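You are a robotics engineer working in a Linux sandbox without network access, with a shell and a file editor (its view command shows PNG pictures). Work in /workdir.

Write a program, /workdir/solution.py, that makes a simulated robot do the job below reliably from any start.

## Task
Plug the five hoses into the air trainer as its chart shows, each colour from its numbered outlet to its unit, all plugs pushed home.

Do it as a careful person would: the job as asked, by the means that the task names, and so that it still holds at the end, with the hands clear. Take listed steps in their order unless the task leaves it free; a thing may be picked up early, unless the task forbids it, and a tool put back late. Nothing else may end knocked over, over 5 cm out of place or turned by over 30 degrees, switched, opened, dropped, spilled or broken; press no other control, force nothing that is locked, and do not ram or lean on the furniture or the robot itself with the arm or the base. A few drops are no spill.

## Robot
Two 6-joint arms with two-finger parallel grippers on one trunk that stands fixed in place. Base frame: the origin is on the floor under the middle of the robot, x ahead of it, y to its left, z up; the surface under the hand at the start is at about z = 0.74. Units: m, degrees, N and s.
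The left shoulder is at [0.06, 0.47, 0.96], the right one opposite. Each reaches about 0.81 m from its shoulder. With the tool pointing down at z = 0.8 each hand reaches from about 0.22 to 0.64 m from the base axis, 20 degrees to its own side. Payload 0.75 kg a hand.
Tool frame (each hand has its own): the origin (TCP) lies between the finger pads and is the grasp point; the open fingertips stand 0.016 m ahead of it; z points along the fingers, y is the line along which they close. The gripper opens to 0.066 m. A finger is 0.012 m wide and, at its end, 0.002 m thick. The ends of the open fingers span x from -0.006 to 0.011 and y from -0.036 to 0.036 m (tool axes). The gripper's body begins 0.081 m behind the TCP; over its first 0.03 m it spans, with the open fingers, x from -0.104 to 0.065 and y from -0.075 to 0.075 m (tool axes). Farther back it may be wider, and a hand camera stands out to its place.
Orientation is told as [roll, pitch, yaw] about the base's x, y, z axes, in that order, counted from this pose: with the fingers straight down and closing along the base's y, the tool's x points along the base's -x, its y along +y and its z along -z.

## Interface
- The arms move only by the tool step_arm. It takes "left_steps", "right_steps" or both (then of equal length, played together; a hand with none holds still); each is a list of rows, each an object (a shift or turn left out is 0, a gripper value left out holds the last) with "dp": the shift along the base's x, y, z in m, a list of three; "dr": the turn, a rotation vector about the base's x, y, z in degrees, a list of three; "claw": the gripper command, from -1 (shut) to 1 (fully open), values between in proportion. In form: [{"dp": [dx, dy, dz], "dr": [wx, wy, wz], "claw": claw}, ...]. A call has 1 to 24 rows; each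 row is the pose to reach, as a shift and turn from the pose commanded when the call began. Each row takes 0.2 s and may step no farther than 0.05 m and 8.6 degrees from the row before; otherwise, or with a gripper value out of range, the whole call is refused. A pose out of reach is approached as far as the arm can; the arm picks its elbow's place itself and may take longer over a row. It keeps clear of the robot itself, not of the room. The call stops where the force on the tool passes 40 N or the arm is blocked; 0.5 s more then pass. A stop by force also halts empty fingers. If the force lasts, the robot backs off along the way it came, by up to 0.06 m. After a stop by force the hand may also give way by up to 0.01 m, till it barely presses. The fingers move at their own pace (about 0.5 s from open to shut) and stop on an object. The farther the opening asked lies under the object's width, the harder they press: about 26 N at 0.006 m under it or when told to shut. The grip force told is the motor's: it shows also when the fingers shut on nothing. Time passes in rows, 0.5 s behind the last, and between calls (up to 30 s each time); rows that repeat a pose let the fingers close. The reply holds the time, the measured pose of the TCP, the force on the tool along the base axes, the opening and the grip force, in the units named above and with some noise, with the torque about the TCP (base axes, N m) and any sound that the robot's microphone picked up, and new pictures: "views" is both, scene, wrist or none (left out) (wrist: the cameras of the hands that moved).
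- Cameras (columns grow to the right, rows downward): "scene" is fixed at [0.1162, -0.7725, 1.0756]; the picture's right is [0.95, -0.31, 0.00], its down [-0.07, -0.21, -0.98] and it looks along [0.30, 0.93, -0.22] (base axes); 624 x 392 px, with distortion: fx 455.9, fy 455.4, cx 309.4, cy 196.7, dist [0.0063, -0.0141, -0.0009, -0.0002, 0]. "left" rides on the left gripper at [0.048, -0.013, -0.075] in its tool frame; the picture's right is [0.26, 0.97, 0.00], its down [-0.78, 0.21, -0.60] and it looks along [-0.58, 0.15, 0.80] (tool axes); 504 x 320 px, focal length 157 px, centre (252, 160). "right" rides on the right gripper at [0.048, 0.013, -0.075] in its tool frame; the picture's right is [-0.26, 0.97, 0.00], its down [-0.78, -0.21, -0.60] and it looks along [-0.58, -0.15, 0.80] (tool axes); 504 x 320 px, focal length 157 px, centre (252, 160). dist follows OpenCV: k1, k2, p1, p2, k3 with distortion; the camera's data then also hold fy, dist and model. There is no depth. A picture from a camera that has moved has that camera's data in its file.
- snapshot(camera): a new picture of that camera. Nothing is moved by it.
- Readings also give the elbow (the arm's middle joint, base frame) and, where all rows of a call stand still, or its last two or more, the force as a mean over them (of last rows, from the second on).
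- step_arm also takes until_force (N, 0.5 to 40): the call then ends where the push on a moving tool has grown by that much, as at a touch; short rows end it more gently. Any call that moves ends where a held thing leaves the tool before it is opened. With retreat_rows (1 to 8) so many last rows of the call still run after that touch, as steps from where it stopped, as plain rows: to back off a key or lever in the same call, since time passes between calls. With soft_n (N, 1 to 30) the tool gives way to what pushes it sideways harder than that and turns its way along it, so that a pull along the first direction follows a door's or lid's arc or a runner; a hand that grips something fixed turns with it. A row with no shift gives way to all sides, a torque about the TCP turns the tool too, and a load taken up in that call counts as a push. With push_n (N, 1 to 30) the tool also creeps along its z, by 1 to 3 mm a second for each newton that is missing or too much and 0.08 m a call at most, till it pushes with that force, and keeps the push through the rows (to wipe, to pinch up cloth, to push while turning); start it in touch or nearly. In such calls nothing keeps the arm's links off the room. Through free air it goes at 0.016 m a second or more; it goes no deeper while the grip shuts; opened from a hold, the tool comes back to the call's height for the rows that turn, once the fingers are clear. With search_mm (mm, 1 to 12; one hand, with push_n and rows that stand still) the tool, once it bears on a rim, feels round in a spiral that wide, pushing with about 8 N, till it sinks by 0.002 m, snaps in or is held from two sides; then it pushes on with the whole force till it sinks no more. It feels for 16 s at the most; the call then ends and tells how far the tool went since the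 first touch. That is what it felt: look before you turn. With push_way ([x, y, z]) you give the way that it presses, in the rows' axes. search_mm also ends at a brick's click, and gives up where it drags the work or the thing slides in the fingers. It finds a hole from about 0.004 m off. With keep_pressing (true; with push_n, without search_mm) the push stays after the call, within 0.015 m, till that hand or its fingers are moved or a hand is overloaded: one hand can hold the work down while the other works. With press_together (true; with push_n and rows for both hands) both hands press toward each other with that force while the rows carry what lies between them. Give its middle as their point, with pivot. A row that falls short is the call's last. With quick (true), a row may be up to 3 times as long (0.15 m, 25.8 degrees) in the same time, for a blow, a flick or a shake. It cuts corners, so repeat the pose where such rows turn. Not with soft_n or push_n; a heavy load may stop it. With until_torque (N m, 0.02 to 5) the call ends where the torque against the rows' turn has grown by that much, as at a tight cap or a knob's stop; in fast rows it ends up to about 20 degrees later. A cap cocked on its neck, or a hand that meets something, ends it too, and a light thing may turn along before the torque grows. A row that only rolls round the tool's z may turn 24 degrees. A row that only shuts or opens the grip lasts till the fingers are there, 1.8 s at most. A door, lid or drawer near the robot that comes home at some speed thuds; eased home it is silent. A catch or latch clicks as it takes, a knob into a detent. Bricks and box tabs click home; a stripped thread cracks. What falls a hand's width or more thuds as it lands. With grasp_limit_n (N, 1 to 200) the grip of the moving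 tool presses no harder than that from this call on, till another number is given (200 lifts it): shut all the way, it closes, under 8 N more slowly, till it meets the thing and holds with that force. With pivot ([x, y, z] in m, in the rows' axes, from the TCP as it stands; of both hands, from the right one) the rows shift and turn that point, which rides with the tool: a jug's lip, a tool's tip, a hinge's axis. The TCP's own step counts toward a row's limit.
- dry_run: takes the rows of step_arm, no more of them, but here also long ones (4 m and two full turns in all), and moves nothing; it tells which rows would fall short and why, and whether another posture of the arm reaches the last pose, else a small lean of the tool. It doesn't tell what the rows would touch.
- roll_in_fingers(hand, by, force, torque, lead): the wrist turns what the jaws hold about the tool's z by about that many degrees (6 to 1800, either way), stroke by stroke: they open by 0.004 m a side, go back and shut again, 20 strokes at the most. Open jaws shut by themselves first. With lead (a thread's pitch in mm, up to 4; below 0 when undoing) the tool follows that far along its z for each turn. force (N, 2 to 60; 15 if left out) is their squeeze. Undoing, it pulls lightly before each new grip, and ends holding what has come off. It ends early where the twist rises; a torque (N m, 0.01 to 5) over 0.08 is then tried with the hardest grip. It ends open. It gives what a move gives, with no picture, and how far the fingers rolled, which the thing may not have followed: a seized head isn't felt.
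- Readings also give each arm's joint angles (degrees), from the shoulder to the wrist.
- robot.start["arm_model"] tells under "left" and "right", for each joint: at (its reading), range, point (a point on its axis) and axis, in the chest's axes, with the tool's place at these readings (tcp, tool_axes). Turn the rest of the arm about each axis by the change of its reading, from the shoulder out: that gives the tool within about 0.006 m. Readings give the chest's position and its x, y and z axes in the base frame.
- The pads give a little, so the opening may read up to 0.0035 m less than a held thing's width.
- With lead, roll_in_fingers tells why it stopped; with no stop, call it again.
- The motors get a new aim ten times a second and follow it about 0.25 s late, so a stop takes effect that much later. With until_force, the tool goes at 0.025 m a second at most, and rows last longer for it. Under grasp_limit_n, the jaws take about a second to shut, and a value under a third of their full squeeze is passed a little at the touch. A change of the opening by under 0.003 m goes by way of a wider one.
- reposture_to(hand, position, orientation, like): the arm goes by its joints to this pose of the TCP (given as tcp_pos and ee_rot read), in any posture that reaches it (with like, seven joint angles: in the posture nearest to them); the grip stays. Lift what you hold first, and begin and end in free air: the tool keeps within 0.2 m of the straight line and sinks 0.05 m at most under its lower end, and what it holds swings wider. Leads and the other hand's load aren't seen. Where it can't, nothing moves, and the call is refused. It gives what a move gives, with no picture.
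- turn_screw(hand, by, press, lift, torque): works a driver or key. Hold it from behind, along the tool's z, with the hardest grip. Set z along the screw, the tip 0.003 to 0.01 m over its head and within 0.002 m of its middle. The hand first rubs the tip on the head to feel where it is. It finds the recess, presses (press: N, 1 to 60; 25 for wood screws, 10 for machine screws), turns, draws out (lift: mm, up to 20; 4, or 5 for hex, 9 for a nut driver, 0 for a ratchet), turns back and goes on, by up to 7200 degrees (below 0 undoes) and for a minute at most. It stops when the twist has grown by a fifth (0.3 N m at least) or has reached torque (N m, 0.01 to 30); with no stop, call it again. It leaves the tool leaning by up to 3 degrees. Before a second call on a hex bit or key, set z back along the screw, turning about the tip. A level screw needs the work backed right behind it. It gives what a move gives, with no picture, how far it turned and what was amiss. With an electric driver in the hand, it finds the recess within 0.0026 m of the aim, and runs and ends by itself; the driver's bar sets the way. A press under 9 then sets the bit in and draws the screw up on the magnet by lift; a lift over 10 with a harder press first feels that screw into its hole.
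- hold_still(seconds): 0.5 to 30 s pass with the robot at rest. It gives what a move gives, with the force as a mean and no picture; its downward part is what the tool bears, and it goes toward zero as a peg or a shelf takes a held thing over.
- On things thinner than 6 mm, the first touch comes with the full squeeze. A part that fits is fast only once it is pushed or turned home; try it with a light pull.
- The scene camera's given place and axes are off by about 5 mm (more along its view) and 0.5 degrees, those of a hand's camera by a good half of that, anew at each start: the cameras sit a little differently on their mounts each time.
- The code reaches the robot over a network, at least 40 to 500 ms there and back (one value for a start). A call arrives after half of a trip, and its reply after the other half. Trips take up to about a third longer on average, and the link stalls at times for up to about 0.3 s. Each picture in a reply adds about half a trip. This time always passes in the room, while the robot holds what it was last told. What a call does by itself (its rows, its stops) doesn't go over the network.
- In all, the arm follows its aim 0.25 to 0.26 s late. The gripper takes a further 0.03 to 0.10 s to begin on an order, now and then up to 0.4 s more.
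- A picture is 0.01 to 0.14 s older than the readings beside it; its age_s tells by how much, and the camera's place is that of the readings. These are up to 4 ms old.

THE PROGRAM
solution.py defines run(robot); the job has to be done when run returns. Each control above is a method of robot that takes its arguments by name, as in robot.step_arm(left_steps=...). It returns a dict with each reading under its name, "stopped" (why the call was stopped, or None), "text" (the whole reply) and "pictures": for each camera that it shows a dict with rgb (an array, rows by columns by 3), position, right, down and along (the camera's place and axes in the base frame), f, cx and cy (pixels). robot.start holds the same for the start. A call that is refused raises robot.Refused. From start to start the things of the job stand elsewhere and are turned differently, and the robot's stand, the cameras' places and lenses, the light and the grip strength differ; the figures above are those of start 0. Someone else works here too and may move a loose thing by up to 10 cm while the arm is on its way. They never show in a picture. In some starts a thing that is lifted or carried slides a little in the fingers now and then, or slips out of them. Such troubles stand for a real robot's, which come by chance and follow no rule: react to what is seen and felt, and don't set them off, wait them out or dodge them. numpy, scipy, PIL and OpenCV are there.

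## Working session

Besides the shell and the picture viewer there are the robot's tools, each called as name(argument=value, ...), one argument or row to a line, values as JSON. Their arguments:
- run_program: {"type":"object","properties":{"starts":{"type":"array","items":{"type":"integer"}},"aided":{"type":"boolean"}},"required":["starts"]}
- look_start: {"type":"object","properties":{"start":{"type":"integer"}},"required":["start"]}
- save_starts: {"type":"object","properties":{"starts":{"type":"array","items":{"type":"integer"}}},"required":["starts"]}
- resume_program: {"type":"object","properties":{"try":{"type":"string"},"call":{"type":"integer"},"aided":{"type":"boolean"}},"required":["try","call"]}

Start 0 reads:
t: 0.0
left_tcp_pos: [0.3281, 0.1292, 1.0118]
left_ee_rot: [0.7, 0.6, -0.2]
left_ft_force: [0.8, -0.2, 0.2]
left_ft_torque: [-0.03, -0.01, -0.01]
left_width: 0.066
left_grip_force: 0.1
left_joint angles: [51.8, 15.5, 0.0, 78.6, 0.1, 86.8, 51.5]
left_elbow: [0.1448, 0.3622, 1.2329]
right_tcp_pos: [0.3184, -0.1525, 1.0445]
right_ee_rot: [-0.7, 0.6, 0.2]
right_ft_force: [0.4, -0.3, 0.0]
right_ft_torque: [0.0, 0.0, -0.01]
right_width: 0.066
right_grip_force: 0.1
right_joint angles: [50.9, 10.4, 0.0, 79.7, 0.0, 90.9, 50.6]
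right_elbow: [0.131, -0.3831, 1.2439]
chest position: [0.0001, 0.0001, 0.96]
chest axes: [[1.0, 0.0, 0.0], [0.0, 1.0, 0.0], [0.0, 0.0, 1.0]]
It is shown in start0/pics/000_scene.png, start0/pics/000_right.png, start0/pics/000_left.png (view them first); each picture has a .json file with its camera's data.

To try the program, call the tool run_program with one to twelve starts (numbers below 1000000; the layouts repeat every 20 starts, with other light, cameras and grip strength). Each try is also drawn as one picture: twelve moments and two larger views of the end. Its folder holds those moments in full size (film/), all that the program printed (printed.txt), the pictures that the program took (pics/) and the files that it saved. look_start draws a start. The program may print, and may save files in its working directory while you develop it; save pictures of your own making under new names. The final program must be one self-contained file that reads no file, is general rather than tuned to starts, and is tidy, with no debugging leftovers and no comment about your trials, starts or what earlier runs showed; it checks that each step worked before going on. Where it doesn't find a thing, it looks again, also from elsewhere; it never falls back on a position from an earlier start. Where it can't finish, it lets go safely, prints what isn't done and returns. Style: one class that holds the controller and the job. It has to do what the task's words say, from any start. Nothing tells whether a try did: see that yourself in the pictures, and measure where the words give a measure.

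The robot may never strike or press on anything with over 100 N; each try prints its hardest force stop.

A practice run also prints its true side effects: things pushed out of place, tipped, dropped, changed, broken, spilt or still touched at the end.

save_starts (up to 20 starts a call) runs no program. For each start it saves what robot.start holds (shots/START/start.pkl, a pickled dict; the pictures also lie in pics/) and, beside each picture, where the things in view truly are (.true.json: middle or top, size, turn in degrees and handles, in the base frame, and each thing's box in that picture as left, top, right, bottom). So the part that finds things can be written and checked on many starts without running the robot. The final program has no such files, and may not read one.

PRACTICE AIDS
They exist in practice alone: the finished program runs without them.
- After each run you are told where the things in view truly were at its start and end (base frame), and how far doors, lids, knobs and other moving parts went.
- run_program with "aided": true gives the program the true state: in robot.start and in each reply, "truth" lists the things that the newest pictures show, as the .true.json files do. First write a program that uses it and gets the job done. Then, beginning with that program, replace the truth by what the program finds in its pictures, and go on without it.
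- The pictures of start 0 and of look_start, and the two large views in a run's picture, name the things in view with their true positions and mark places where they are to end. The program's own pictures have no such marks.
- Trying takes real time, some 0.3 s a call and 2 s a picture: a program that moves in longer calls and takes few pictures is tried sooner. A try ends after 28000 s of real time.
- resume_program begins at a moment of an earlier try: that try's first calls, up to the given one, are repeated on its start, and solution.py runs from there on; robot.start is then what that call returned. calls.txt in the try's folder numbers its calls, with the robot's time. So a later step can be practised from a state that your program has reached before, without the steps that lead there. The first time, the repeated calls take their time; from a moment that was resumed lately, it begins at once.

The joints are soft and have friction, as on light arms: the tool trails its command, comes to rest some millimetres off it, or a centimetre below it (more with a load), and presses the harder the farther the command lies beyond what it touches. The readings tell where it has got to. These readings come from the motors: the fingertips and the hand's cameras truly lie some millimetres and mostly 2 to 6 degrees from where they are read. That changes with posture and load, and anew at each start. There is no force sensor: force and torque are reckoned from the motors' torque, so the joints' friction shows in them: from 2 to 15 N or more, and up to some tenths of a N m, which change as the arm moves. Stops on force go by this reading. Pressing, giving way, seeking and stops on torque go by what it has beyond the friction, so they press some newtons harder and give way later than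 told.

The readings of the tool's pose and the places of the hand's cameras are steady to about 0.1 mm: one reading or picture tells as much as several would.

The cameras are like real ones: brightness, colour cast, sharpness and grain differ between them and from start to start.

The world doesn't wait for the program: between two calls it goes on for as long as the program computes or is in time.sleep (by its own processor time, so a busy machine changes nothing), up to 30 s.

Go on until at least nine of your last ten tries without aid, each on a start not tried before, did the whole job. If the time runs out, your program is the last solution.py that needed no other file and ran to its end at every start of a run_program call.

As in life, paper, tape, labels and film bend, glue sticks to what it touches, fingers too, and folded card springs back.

```bash
cd /workdir; ls -laR . | head -50; cat start0/pics/*.json; nproc; free -g; python3 -V
```

```text
.:
total 16
drwxr-xr-x  4 agent agent 4096 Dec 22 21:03 .
drwxr-xr-x 22 root  root  4096 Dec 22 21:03 ..
drwxr-xr-x  2 agent agent 4096 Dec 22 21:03 pics
drwxr-xr-x  3 agent agent 4096 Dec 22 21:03 start0

./pics:
total 8
drwxr-xr-x 2 agent agent 4096 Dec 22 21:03 .
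drwxr-xr-x 4 agent agent 4096 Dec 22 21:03 ..

./start0:
total 12
drwxr-xr-x 3 agent agent 4096 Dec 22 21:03 .
drwxr-xr-x 4 agent agent 4096 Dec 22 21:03 ..
drwxr-xr-x 2 agent agent 4096 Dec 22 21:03 pics

./start0/pics:
total 852
drwxr-xr-x 2 agent agent   4096 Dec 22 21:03 .
drwxr-xr-x 3 agent agent   4096 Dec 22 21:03 ..
-rw-r--r-- 1 agent agent    198 Jan  1  1970 000_left.json
-rw-r--r-- 1 agent agent 245548 Jan  1  1970 000_left.png
-rw-r--r-- 1 agent agent    198 Jan  1  1970 000_right.json
-rw-r--r-- 1 agent agent 238833 Jan  1  1970 000_right.png
-rw-r--r-- 1 agent agent    278 Jan  1  1970 000_scene.json
-rw-r--r-- 1 agent agent 360732 Jan  1  1970 000_scene.png
{"position": [0.2811, 0.1159, 1.0862], "right": [-0.2529, 0.9674, 0.0135], "down": [0.7831, 0.1965, 0.5901], "along": [0.5683, 0.1598, -0.8072], "f": 157.4, "cx": 252.0, "cy": 160.0, "age_s": 0.117}{"position": [0.271, -0.1386, 1.1196], "right": [0.2512, 0.9678, -0.015], "down": [0.7826, -0.194, 0.5915], "along": [0.5695, -0.1603, -0.8061], "f": 157.4, "cx": 252.0, "cy": 160.0, "age_s": 0.119}{"position": [0.1162, -0.7725, 1.0756], "right": [0.9521, -0.3057, 0.0], "down": [-0.0676, -0.2107, -0.9752], "along": [0.2981, 0.9285, -0.2213], "f": 455.9, "cx": 309.4, "cy": 196.7, "fy": 455.4, "dist": [0.0063, -0.0141, -0.0009, -0.0002, 0], "model": "radial", "age_s": 0.11}2
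               total        used        free      shared  buff/cache   available
Mem:               3           0           3           0           0           3
Swap:              0           0           0
Python 3.13.15
```

View /workdir/start0/pics/000_scene.png

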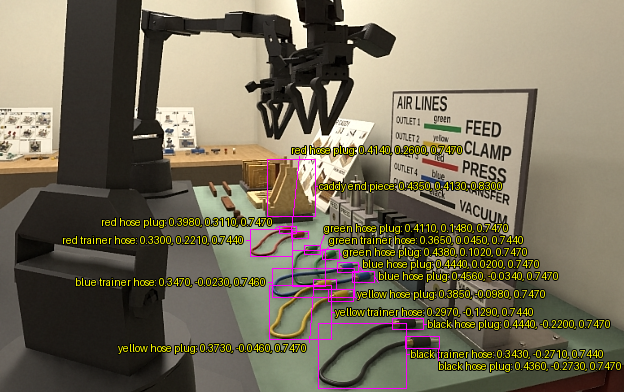

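View /workdir/start0/pics/000_right.png

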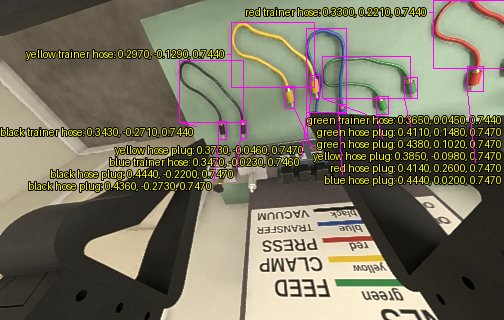

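View /workdir/start0/pics/000_left.png

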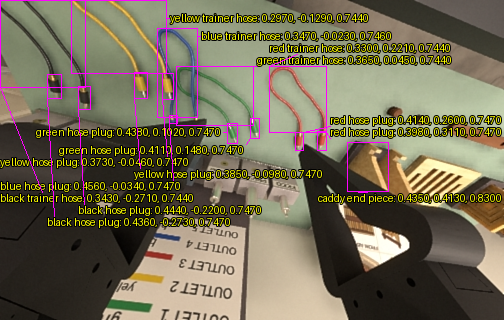

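save_starts(
  starts=[0,1,2,3,4,5,6,7,8,9,10,11,12,13,14,15,16,17,18,19],
)

```text
shots/0: start.pkl, pics/000_scene.true.json, pics/000_right.true.json, pics/000_left.true.json
shots/1: start.pkl, pics/000_scene.true.json, pics/000_right.true.json, pics/000_left.true.json
shots/2: start.pkl, pics/000_scene.true.json, pics/000_right.true.json, pics/000_left.true.json
shots/3: start.pkl, pics/000_scene.true.json, pics/000_right.true.json, pics/000_left.true.json
shots/4: start.pkl, pics/000_scene.true.json, pics/000_right.true.json, pics/000_left.true.json
shots/5: start.pkl, pics/000_scene.true.json, pics/000_right.true.json, pics/000_left.true.json
shots/6: start.pkl, pics/000_scene.true.json, pics/000_right.true.json, pics/000_left.true.json
shots/7: start.pkl, pics/000_scene.true.json, pics/000_right.true.json, pics/000_left.true.json
shots/8: start.pkl, pics/000_scene.true.json, pics/000_right.true.json, pics/000_left.true.json
shots/9: start.pkl, pics/000_scene.true.json, pics/000_right.true.json, pics/000_left.true.json
shots/10: start.pkl, pics/000_scene.true.json, pics/000_right.true.json, pics/000_left.true.json
shots/11: start.pkl, pics/000_scene.true.json, pics/000_right.true.json, pics/000_left.true.json
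shots/12: start.pkl, pics/000_scene.true.json, pics/000_right.true.json, pics/000_left.true.json
shots/13: start.pkl, pics/000_scene.true.json, pics/000_right.true.json, pics/000_left.true.json
shots/14: start.pkl, pics/000_scene.true.json, pics/000_right.true.json, pics/000_left.true.json
shots/15: start.pkl, pics/000_scene.true.json, pics/000_right.true.json, pics/000_left.true.json
shots/16: start.pkl, pics/000_scene.true.json, pics/000_right.true.json, pics/000_left.true.json
shots/17: start.pkl, pics/000_scene.true.json, pics/000_right.true.json, pics/000_left.true.json
shots/18: start.pkl, pics/000_scene.true.json, pics/000_right.true.json, pics/000_left.true.json
shots/19: start.pkl, pics/000_scene.true.json, pics/000_right.true.json, pics/000_left.true.json
```

look_start(
  start=1,
)

```text
t: 0.0
left_tcp_pos: [0.2789, 0.2185, 1.141]
left_ee_rot: [0.6, 0.5, -0.1]
left_ft_force: [0.0, 0.1, 0.2]
left_ft_torque: [-0.01, 0.03, 0.02]
left_width: 0.066
left_grip_force: 0.0
left_joint angles: [49.0, -2.4, 0.0, 77.2, 0.0, 106.0, 48.8]
left_elbow: [0.091, 0.435, 1.2619]
right_tcp_pos: [0.2861, -0.0386, 1.0557]
right_ee_rot: [-0.8, 0.5, 0.2]
right_ft_force: [0.0, 0.4, 0.2]
right_ft_torque: [0.0, 0.01, 0.0]
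right_width: 0.066
right_grip_force: 0.0
right_joint angles: [62.3, 28.8, 0.0, 49.5, 0.1, 102.7, 62.0]
right_elbow: [0.151, -0.296, 1.1941]
chest position: [0.0, -0.0001, 0.96]
chest axes: [[1.0, 0.0, 0.0], [0.0, 1.0, 0.0], [0.0, 0.0, 1.0]]
pictures: runs/002_start1/pics/000_scene.png, runs/002_start1/pics/000_right.png, runs/002_start1/pics/000_left.png
```

```bash
cd /workdir; ls shots/0 shots/0/pics; cat shots/0/pics/000_scene.true.json; echo; python3 -c "
import pickle
s=pickle.load(open('shots/0/start.pkl','rb'))
for k,v in s.items():
    if k=='pictures':
        for c,p in v.items(): print(c,{a:(b if a!='rgb' else b.shape) for a,b in p.items()})
    else: print(k,':',v)
"; pip list 2>/dev/null; fc-list | head -30; which gcc g++ cc
```

```text
shots/0:
pics
start.pkl

shots/0/pics:
000_left.json
000_left.png
000_left.true.json
000_right.json
000_right.png
000_right.true.json
000_scene.json
000_scene.png
000_scene.true.json
{"time_s": 0.0, "things": [{"name": "green trainer hose", "centre": [0.365, 0.045, 0.744], "corners": [[0.333, -0.019, 0.743], [0.365, -0.025, 0.743], [0.419, 0.09, 0.747], [0.391, 0.137, 0.747]], "top_z": 0.747, "box": [292, 250, 325, 286]}, {"name": "green hose plug", "centre": [0.411, 0.148, 0.747], "size": [0.015, 0.015, 0.048], "yaw": -59.0, "tilt": 90, "foot_top_z": [0.74, 0.755], "box": [304, 245, 320, 254]}, {"name": "green hose plug", "centre": [0.438, 0.102, 0.747], "size": [0.015, 0.015, 0.048], "yaw": -59.0, "tilt": 90, "foot_top_z": [0.74, 0.755], "box": [322, 249, 339, 259]}, {"name": "yellow trainer hose", "centre": [0.297, -0.129, 0.744], "corners": [[0.243, -0.174, 0.743], [0.27, -0.198, 0.743], [0.362, -0.103, 0.747], [0.351, -0.051, 0.747]], "top_z": 0.747, "box": [269, 285, 331, 339]}, {"name": "yellow hose plug", "centre":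 [0.373, -0.046, 0.747], "size": [0.015, 0.015, 0.048], "yaw": -78.0, "tilt": 90, "foot_top_z": [0.74, 0.755], "box": [313, 279, 336, 289]}, {"name": "yellow hose plug", "centre": [0.385, -0.098, 0.747], "size": [0.015, 0.015, 0.048], "yaw": -78.0, "tilt": 90, "foot_top_z": [0.74, 0.755], "box": [328, 289, 353, 301]}, {"name": "red trainer hose", "centre": [0.33, 0.221, 0.744], "corners": [[0.28, 0.172, 0.743], [0.309, 0.152, 0.743], [0.393, 0.253, 0.747], [0.376, 0.305, 0.747]], "top_z": 0.747, "box": [250, 229, 292, 256]}, {"name": "red hose plug", "centre": [0.398, 0.311, 0.747], "size": [0.015, 0.015, 0.048], "yaw": -72.0, "tilt": 90, "foot_top_z": [0.74, 0.755], "box": [279, 226, 296, 233]}, {"name": "red hose plug", "centre": [0.414, 0.26, 0.747], "size": [0.015, 0.015, 0.048], "yaw": -72.0, "tilt": 90, "foot_top_z": [0.74, 0.755], "box": [291, 231, 308, 238]}, {"name": "blue trainer hose", "centre": [0.347, -0.023, 0.746], "corners": [[0.294, -0.007, 0.748], [0.285, -0.057, 0.743], [0.433, -0.038, 0.747], [0.421, 0.014, 0.747]], "top_z": 0.751, "box": [272, 268, 354, 297]}, {"name": "blue hose plug", "centre": [0.444, 0.02, 0.747], "size": [0.015, 0.015, 0.048], "yaw": -77.0, "tilt": 90, "foot_top_z": [0.739, 0.756], "box": [337, 262, 358, 272]}, {"name": "blue hose plug", "centre": [0.456, -0.034, 0.747], "size": [0.015, 0.015, 0.048], "yaw": -78.0, "tilt": 90, "foot_top_z": [0.74, 0.755], "box": [352, 271, 374, 282]}, {"name": "black trainer hose", "centre": [0.343, -0.271, 0.744], "corners": [[0.278, -0.3, 0.743], [0.3, -0.326, 0.743], [0.414, -0.27, 0.747], [0.421, -0.216, 0.747]], "top_z": 0.747, "box": [318, 323, 406, 388]}, {"name": "black hose plug", "centre": [0.444, -0.22, 0.747], "size": [0.015, 0.015, 0.048], "yaw": -98.0, "tilt": 90, "foot_top_z": [0.74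, 0.755], "box": [392, 318, 423, 329]}, {"name": "black hose plug", "centre": [0.436, -0.273, 0.747], "size": [0.015, 0.015, 0.048], "yaw": -98.0, "tilt": 90, "foot_top_z": [0.74, 0.755], "box": [405, 336, 439, 348]}, {"name": "caddy end piece", "centre": [0.435, 0.413, 0.83], "size": [0.012, 0.134, 0.168], "yaw": -90.0, "tilt": 0, "foot_top_z": [0.746, 0.914], "box": [267, 159, 315, 216]}]}
stopped : None
text : t: 0.0
left_tcp_pos: [0.3281, 0.1292, 1.0118]
left_ee_rot: [0.7, 0.6, -0.2]
left_ft_force: [0.8, -0.2, 0.2]
left_ft_torque: [-0.03, -0.01, -0.01]
left_width: 0.066
left_grip_force: 0.1
left_joint angles: [51.8, 15.5, 0.0, 78.6, 0.1, 86.8, 51.5]
left_elbow: [0.1448, 0.3622, 1.2329]
right_tcp_pos: [0.3184, -0.1525, 1.0445]
right_ee_rot: [-0.7, 0.6, 0.2]
right_ft_force: [0.4, -0.3, 0.0]
right_ft_torque: [0.0, 0.0, -0.01]
right_width: 0.066
right_grip_force: 0.1
right_joint angles: [50.9, 10.4, 0.0, 79.7, 0.0, 90.9, 50.6]
right_elbow: [0.131, -0.3831, 1.2439]
chest position: [0.0001, 0.0001, 0.96]
chest axes: [[1.0, 0.0, 0.0], [0.0, 1.0, 0.0], [0.0, 0.0, 1.0]]
t : 0.0
left_tcp_pos : [0.3281, 0.1292, 1.0118]
left_ee_rot : [0.7, 0.6, -0.2]
left_ft_force : [0.8, -0.2, 0.2]
left_ft_torque : [-0.03, -0.01, -0.01]
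left_width : 0.066
left_grip_force : 0.1
left_joint angles : [51.8, 15.5, 0.0, 78.6, 0.1, 86.8, 51.5]
left_elbow : [0.1448, 0.3622, 1.2329]
right_tcp_pos : [0.3184, -0.1525, 1.0445]
right_ee_rot : [-0.7, 0.6, 0.2]
right_ft_force : [0.4, -0.3, 0.0]
right_ft_torque : [0.0, 0.0, -0.01]
right_width : 0.066
right_grip_force : 0.1
right_joint angles : [50.9, 10.4, 0.0, 79.7, 0.0, 90.9, 50.6]
right_elbow : [0.131, -0.3831, 1.2439]
chest position : [0.0001, 0.0001, 0.96]
chest axes : [[1.0, 0.0, 0.0], [0.0, 1.0, 0.0], [0.0, 0.0, 1.0]]
scene {'position': array([ 0.1162, -0.7725,  1.0756]), 'right': array([ 0.9521, -0.3057,  0.    ]), 'down': array([-0.0676, -0.2107, -0.9752]), 'along': array([ 0.2981,  0.9285, -0.2213]), 'f': 455.9, 'cx': 309.4, 'cy': 196.7, 'fy': 455.4, 'dist': array([ 0.0063, -0.0141, -0.0009, -0.0002,  0.    ]), 'model': 'radial', 'age_s': 0.11, 'rgb': (392, 624, 3)}
right {'position': array([ 0.271 , -0.1386,  1.1196]), 'right': array([ 0.2512,  0.9678, -0.015 ]), 'down': array([ 0.7826, -0.194 ,  0.5915]), 'along': array([ 0.5695, -0.1603, -0.8061]), 'f': 157.4, 'cx': 252.0, 'cy': 160.0, 'age_s': 0.119, 'rgb': (320, 504, 3)}
left {'position': array([0.2811, 0.1159, 1.0862]), 'right': array([-0.2529,  0.9674,  0.0135]), 'down': array([0.7831, 0.1965, 0.5901]), 'along': array([ 0.5683,  0.1598, -0.8072]), 'f': 157.4, 'cx': 252.0, 'cy': 160.0, 'age_s': 0.117, 'rgb': (320, 504, 3)}
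arm_model : {'left': {'at': [51.78, 15.52, 0.0, 78.61, 0.11, 86.84, 51.51], 'range': [[-175.0, 175.0], [-104.0, 70.0], [0.0, 0.0], [2.0, 178.0], [-175.0, 175.0], [-105.0, 126.0], [-175.0, 175.0]], 'point': [[0.06, 0.47, -0.0481], [0.06, 0.47, 0.0], [0.06, 0.47, 0.0], [0.1452, 0.3619, 0.2731], [0.2686, 0.2051, 0.2588], [0.3303, 0.1268, 0.2516], [0.329, 0.128, 0.1468]], 'axis': [[0.0, 0.0, -1.0], [0.7856, 0.6187, 0.0], [0.0, 0.0, 0.0], [0.7856, 0.6187, 0.0], [-0.6171, 0.7836, 0.0719], [0.7856, 0.6188, -0.0019], [0.0119, -0.012, 0.9999]], 'slides': [False, False, False, False, False, False, False], 'tcp': [0.328, 0.1292, 0.0518], 'tool_axes': [[-0.9999, 0.0037, 0.0111], [0.0038, 0.9999, 0.012], [-0.0111, 0.012, -0.9999]]}, 'right': {'at': [50.87, 10.37, 0.0, 79.67, 0.03, 90.87, 50.61], 'range': [[-175.0, 175.0], [-104.0, 70.0], [0.0, 0.0], [2.0, 178.0], [-175.0, 175.0], [-105.0, 126.0], [-175.0, 175.0]], 'point': [[0.06, -0.47, -0.048], [0.06, -0.47, 0.0], [0.06, -0.47, 0.0], [0.131, -0.3827, 0.2844], [0.2573, -0.2275, 0.2842], [0.3204, -0.15, 0.2842], [0.3193, -0.1512, 0.1794]], 'axis': [[0.0, 0.0, 1.0], [-0.7757, 0.6311, 0.0], [0.0, 0.0, 0.0], [-0.7757, 0.6311, 0.0], [0.6311, 0.7757, -0.0007], [-0.7757, 0.6311, 0.0005], [-0.0105, -0.0121, -0.9999]], 'slides': [False, False, False, False, False, False, False], 'tcp': [0.3184, -0.1524, 0.0844], 'tool_axes': [[-0.9999, -0.0036, 0.0097], [-0.0038, 0.9999, -0.0121], [-0.0097, -0.0121, -0.9999]]}}bash: fc-list: command not found
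which: no gcc in (/usr/local/sbin:/usr/local/bin:/usr/sbin:/usr/bin:/sbin:/bin)
which: no g++ in (/usr/local/sbin:/usr/local/bin:/usr/sbin:/usr/bin:/sbin:/bin)
which: no cc in (/usr/local/sbin:/usr/local/bin:/usr/sbin:/usr/bin:/sbin:/bin)
```

```bash
cd /workdir; mkdir -p tmp; python3 -c "
import pickle,numpy as np,cv2
for g in range(4):
    ims=[pickle.load(open(f'shots/{i}/start.pkl','rb'))['pictures']['scene']['rgb'] for i in range(g*6,min(20,g*6+6))]
    while len(ims)<6: ims.append(ims[0]*0)
    m=np.vstack([np.hstack(ims[i*2:i*2+2]) for i in range(3)])
    cv2.imwrite(f'tmp/sc{g}.png',m[...,::-1])
im=pickle.load(open(f'shots/0/start.pkl','rb'))['pictures']['scene']['rgb']
cv2.imwrite('tmp/z.png',cv2.resize(im[60:,230:,::-1],None,fx=3.5,fy=3.5,interpolation=cv2.INTER_CUBIC))
"
```

```text
(no output)
```

View /workdir/tmp/z.png

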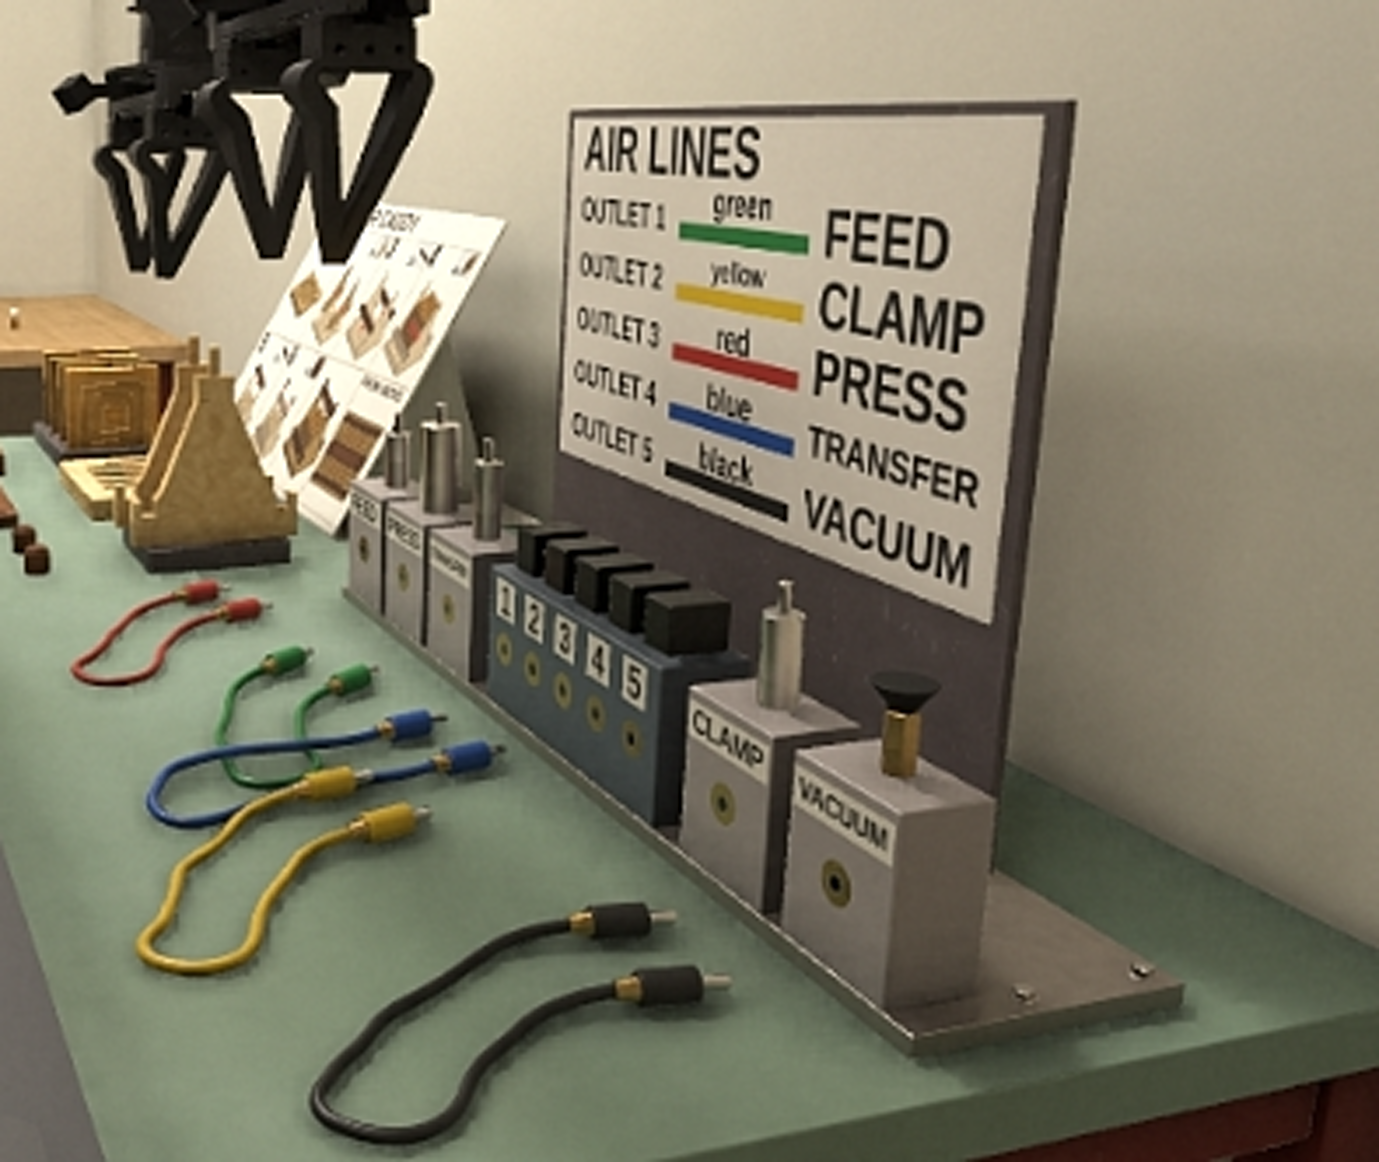

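View /workdir/tmp/sc0.png

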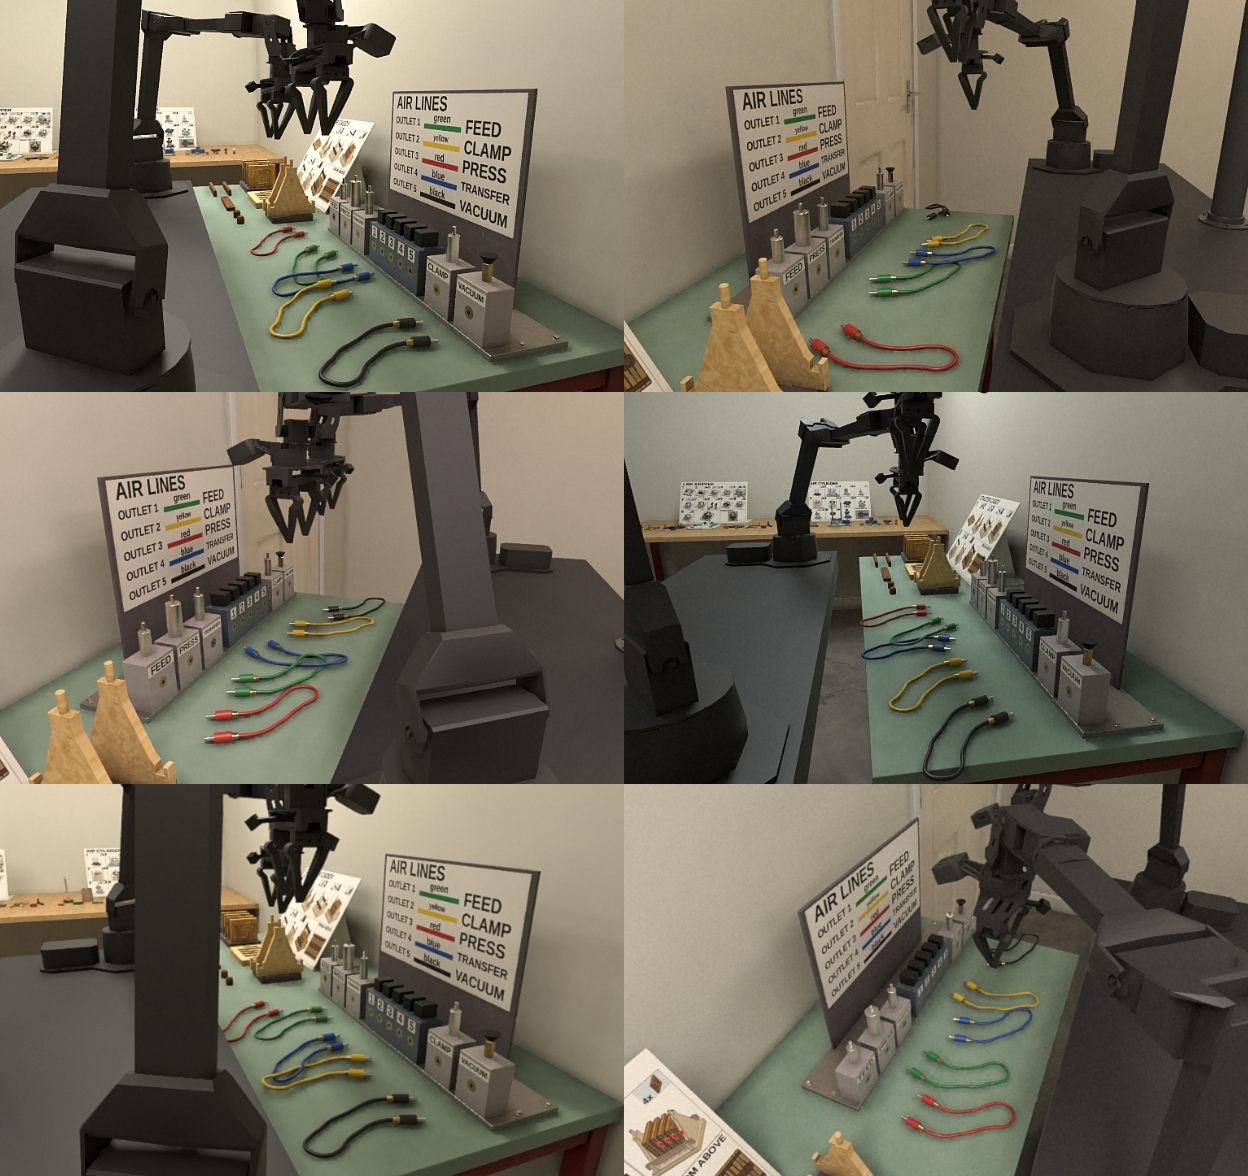

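View /workdir/tmp/sc1.png

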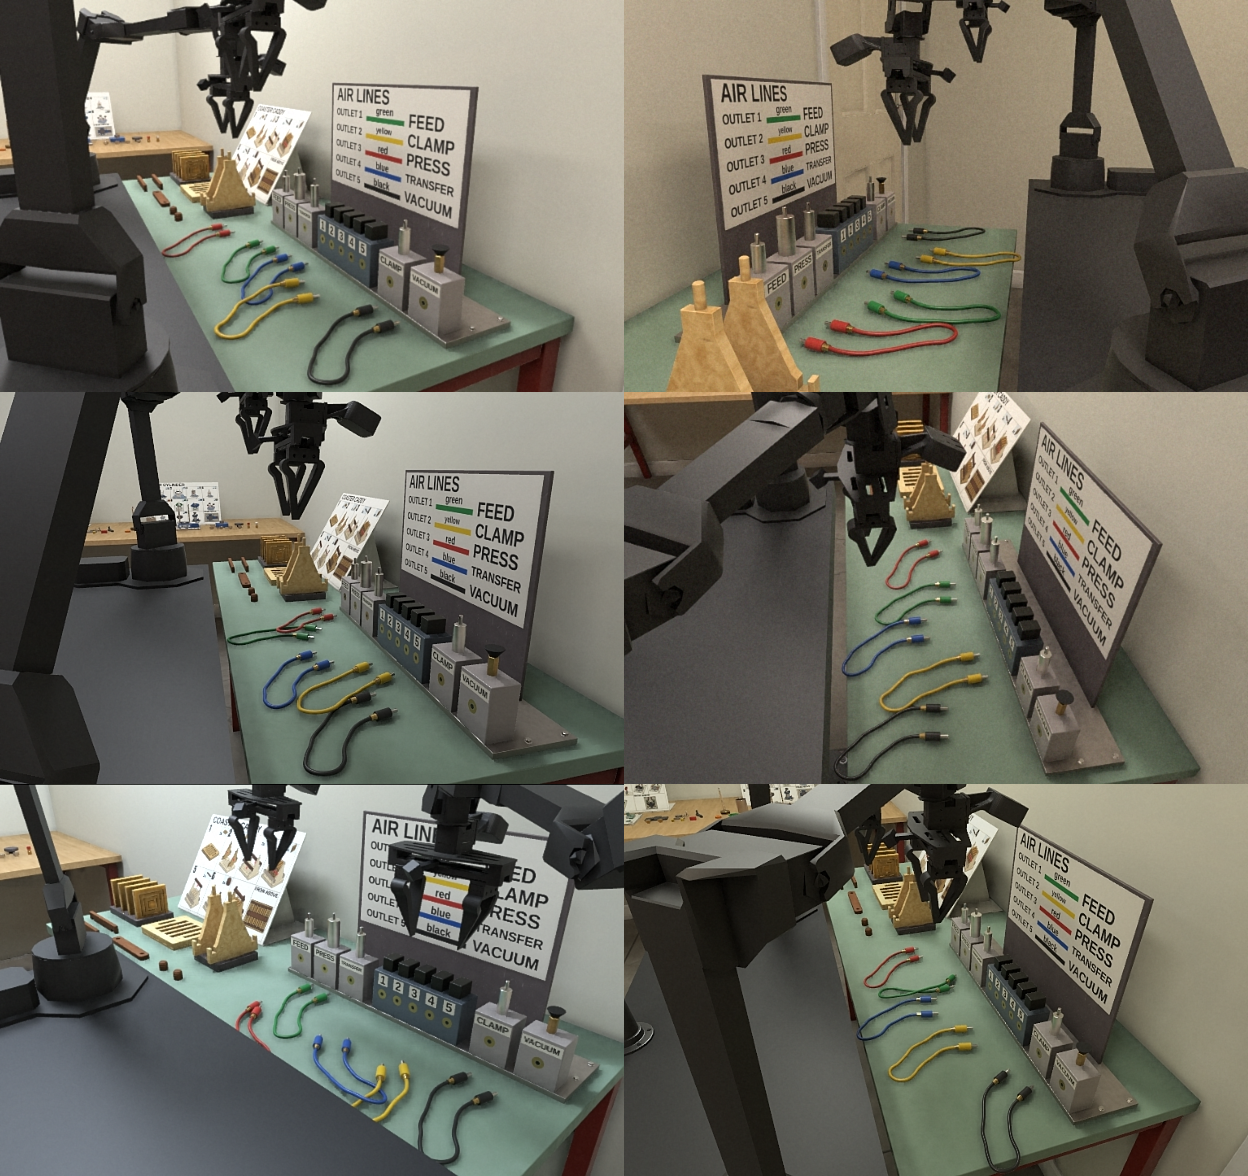

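View /workdir/tmp/sc2.png

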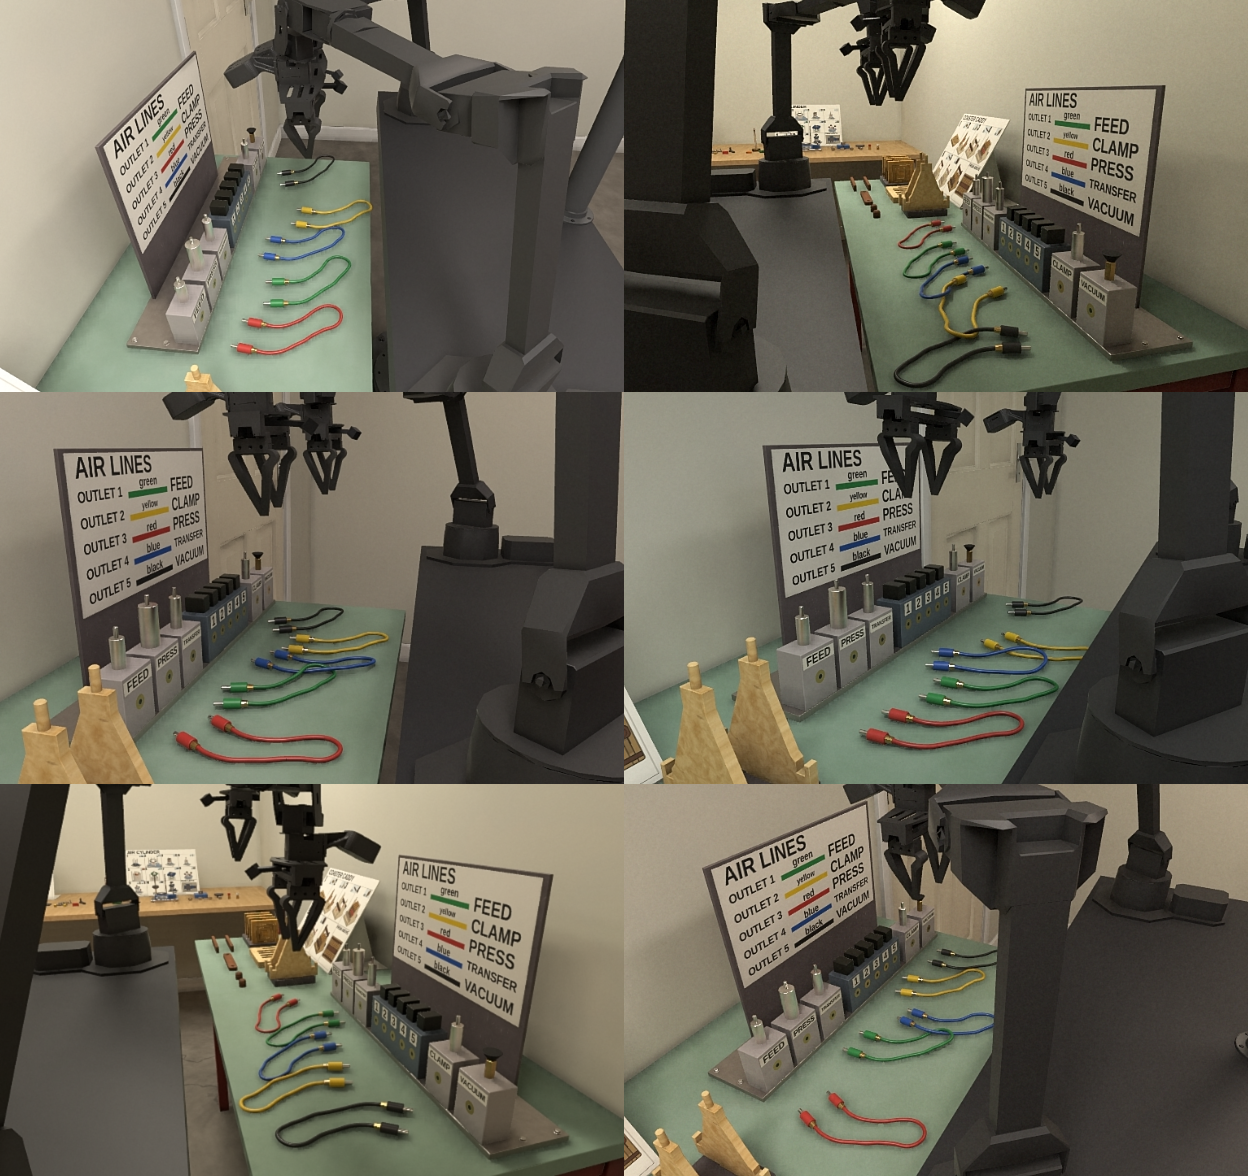

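View /workdir/tmp/sc3.png

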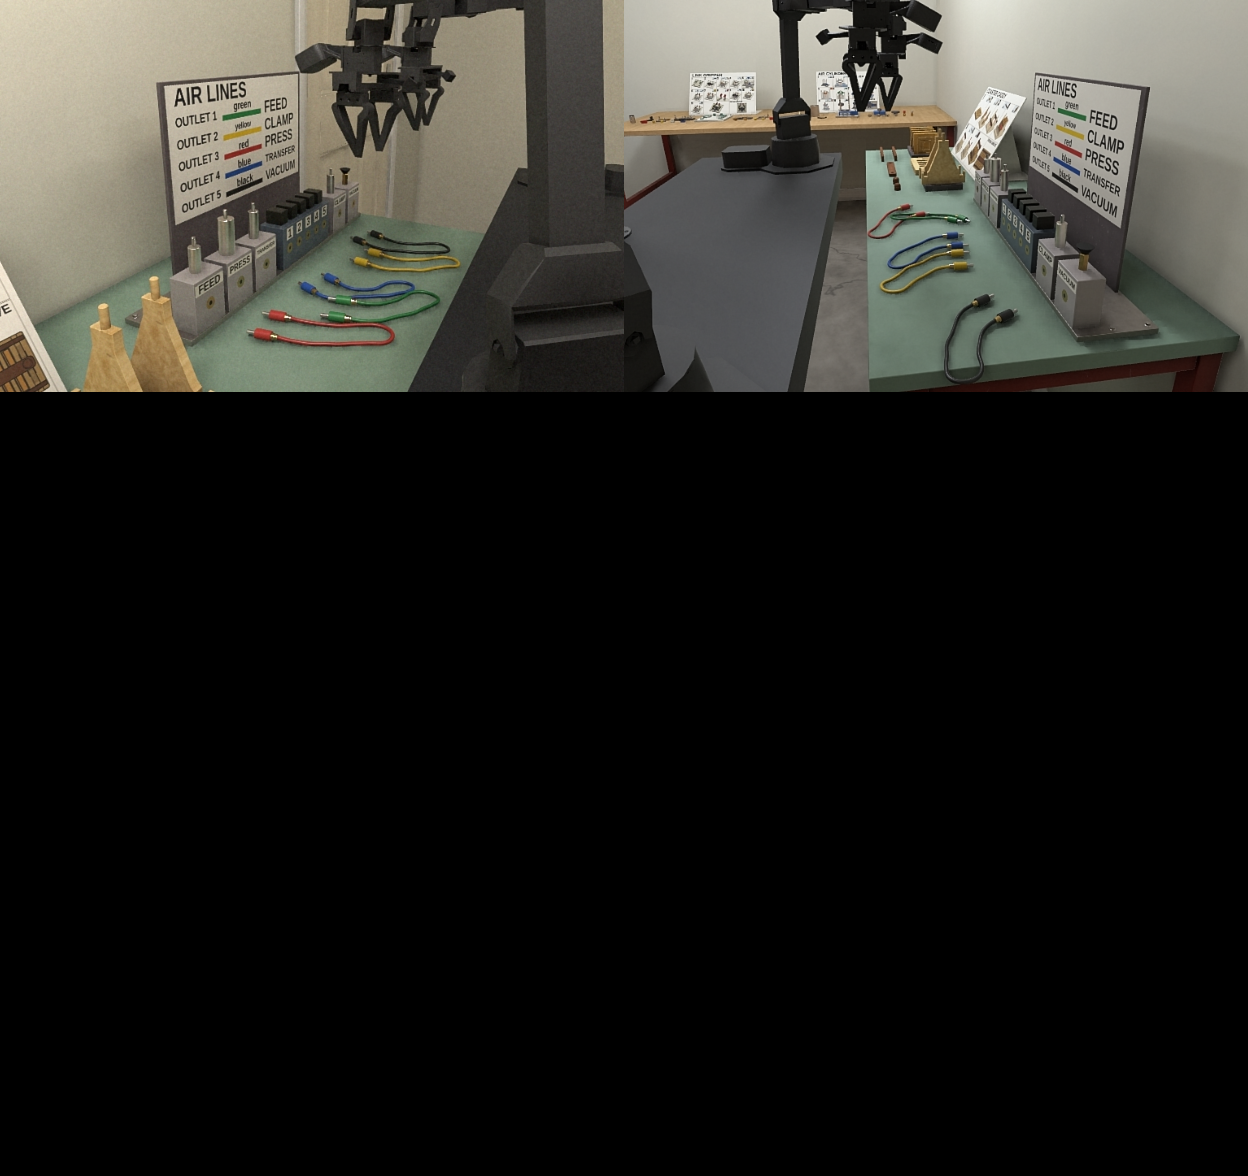

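```bash
cd /workdir; cat > util.py <<'E'
import pickle,json,numpy as np,cv2,glob,os
np.set_printoptions(precision=4,suppress=True,linewidth=200)
def ray(p,u,v):
    d=np.array(p['along'])+np.array(p['right'])*(u-p['cx'])/p['f']+np.array(p['down'])*(v-p['cy'])/p.get('fy',p['f'])
    return d/np.linalg.norm(d)
def hit(p,u,v,ax,val):
    d=ray(p,u,v);o=np.array(p['position']);return o+d*(val-o[ax])/d[ax]
def mosaic(ims,cols,path,scale=1.0,labels=None):
    ims=[cv2.resize(i,None,fx=scale,fy=scale,interpolation=cv2.INTER_CUBIC if scale>1 else cv2.INTER_AREA) if scale!=1 else i.copy() for i in ims]
    h=max(i.shape[0] for i in ims);w=max(i.shape[1] for i in ims)
    rows=(len(ims)+cols-1)//cols
    M=np.zeros((rows*h,cols*w,3),np.uint8)
    for k,i in enumerate(ims):
        i=np.ascontiguousarray(i)
        if labels: cv2.putText(i,str(labels[k]),(3,14),0,0.5,(255,0,255),1)
        M[k//cols*h:k//cols*h+i.shape[0],k%cols*w:k%cols*w+i.shape[1]]=i
    cv2.imwrite(path,M[...,::-1])
def load(f): return cv2.imread(f)[...,::-1].copy()
E
python3 -c "
from util import *
p=pickle.load(open('shots/0/start.pkl','rb'))['pictures']['scene']
f=lambda a,b:(230+a/3.5,60+b/3.5)
for q in [(915,1055),(1184,1003),(343,600)]: print(hit(p,*f(*q),2,0.74))
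for q in [(835,882),(721,804),(631,738),(596,714),(563,690),(532,669),(504,649),(448,607),(403,576),(364,548),(897,812),(885,1005)]: print(hit(p,*f(*q),0,0.522))
for q in [(1045,115),(993,622),(575,112),(561,450)]: print(hit(p,*f(*q),0,0.59))
"
```

```text
[ 0.4984 -0.3456  0.74  ]
[ 0.6216 -0.3482  0.74  ]
[0.4928 0.249  0.74  ]
[ 0.522  -0.2641  0.7659]
[ 0.522  -0.1804  0.7646]
[ 0.522  -0.0987  0.7657]
[ 0.522  -0.0623  0.7653]
[ 0.522  -0.025   0.7657]
[0.522  0.0128 0.7651]
[0.522  0.0497 0.7652]
[0.522  0.1324 0.7668]
[0.522  0.2091 0.7663]
[0.522  0.2847 0.7666]
[ 0.522  -0.2969  0.8114]
[ 0.522  -0.3002  0.7299]
[ 0.59   -0.2629  1.0763]
[ 0.59   -0.2632  0.8718]
[0.59   0.1154 1.0784]
[0.59   0.116  0.8693]
```

```bash
cd /workdir; cat > base.py <<'E'
import pickle, time
import numpy as np
from scipy.spatial.transform import Rotation as Rot
R0=np.diag([-1.,1,-1])
def ori(tilt,yaw=0,roll=0): return Rot.from_euler('xyz',[roll,-tilt,yaw],degrees=True).as_matrix()@R0
class B:
    def __init__(s,robot):
        s.r=robot; s.last=robot.start; s.log=[('start',{},robot.start)]
    def call(s,name,tag='',**k):
        o=getattr(s.r,name)(**k)
        if 'left_tcp_pos' in o: s.last=o
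        s.log.append((tag or name,k,o))
        if o.get('stopped'): print('STOP',tag,o['stopped'])
        return o
    def pose(s,h):
        return np.array(s.last[h+'_tcp_pos']),Rot.from_euler('xyz',s.last[h+'_ee_rot'],degrees=True).as_matrix()@R0
    def rel(s,h,dp=(0,0,0),dr=(0,0,0),claw=None,v=0.03,hold=0,tag='',**k):
        dp=np.array(dp,float);dr=np.array(dr,float)
        n=int(max(1,np.ceil(np.linalg.norm(dp)/v),np.ceil(np.linalg.norm(dr)/7)))
        n=min(n,24-hold)
        rows=[{'dp':list(dp*min(i+1,n)/n),'dr':list(dr*min(i+1,n)/n)} for i in range(n+hold)]
        if claw is not None:
            for r in rows: r['claw']=claw
        return s.call('step_arm',tag=tag,**{h+'_steps':rows},**k)
    def go(s,h,p,R,**k):
        p0,Rc=s.pose(h)
        o=s.rel(h,np.array(p)-p0,Rot.from_matrix(R@Rc.T).as_rotvec(degrees=True),**k)
        p1,R1=s.pose(h)
        print(k.get('tag',''),h,'t',o['t'],'err',np.round((p1-p)*1000,1),np.round(Rot.from_matrix(R1@R.T).as_rotvec(degrees=True),1),'F',o[h+'_ft_force'],o[h+'_joint angles'])
        return o
    def save(s):
        pickle.dump(s.log,open('log.pkl','wb'))
E
cat base.py > solution.py; cat >> solution.py <<'E'
def run(robot):
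    b=B(robot)
    t0=time.time()
    try:
        b.go('left',[0.33,0.30,1.0],ori(20))
        for p,t,y in [([0.38,-0.05,0.95],25,0),([0.40,-0.06,0.86],25,0),([0.45,-0.06,0.80],25,0),([0.475,-0.06,0.785],25,0),([0.43,-0.06,0.84],45,0),([0.44,-0.22,0.82],30,0),([0.44,0.08,0.82],30,0),([0.40,0.0,0.9],50,0),([0.38,-0.2,0.88],0,0)]:
            b.go('right',p,ori(t,y),views='both',hold=2,tag='look')
        print(b.last['text'])
        b.go('right',[0.33,-0.30,1.0],ori(20))
        for p,t,y in [([0.38,0.05,0.95],25,0),([0.40,0.0,0.86],25,0),([0.45,-0.06,0.80],25,0),([0.44,0.17,0.82],30,0),([0.40,0.1,0.9],50,0),([0.38,0.2,0.88],0,0)]:
            b.go('left',p,ori(t,y),views='both',hold=2,tag='look')
        print(time.time()-t0)
    finally: b.save()
E
```

```text
(no output)
```

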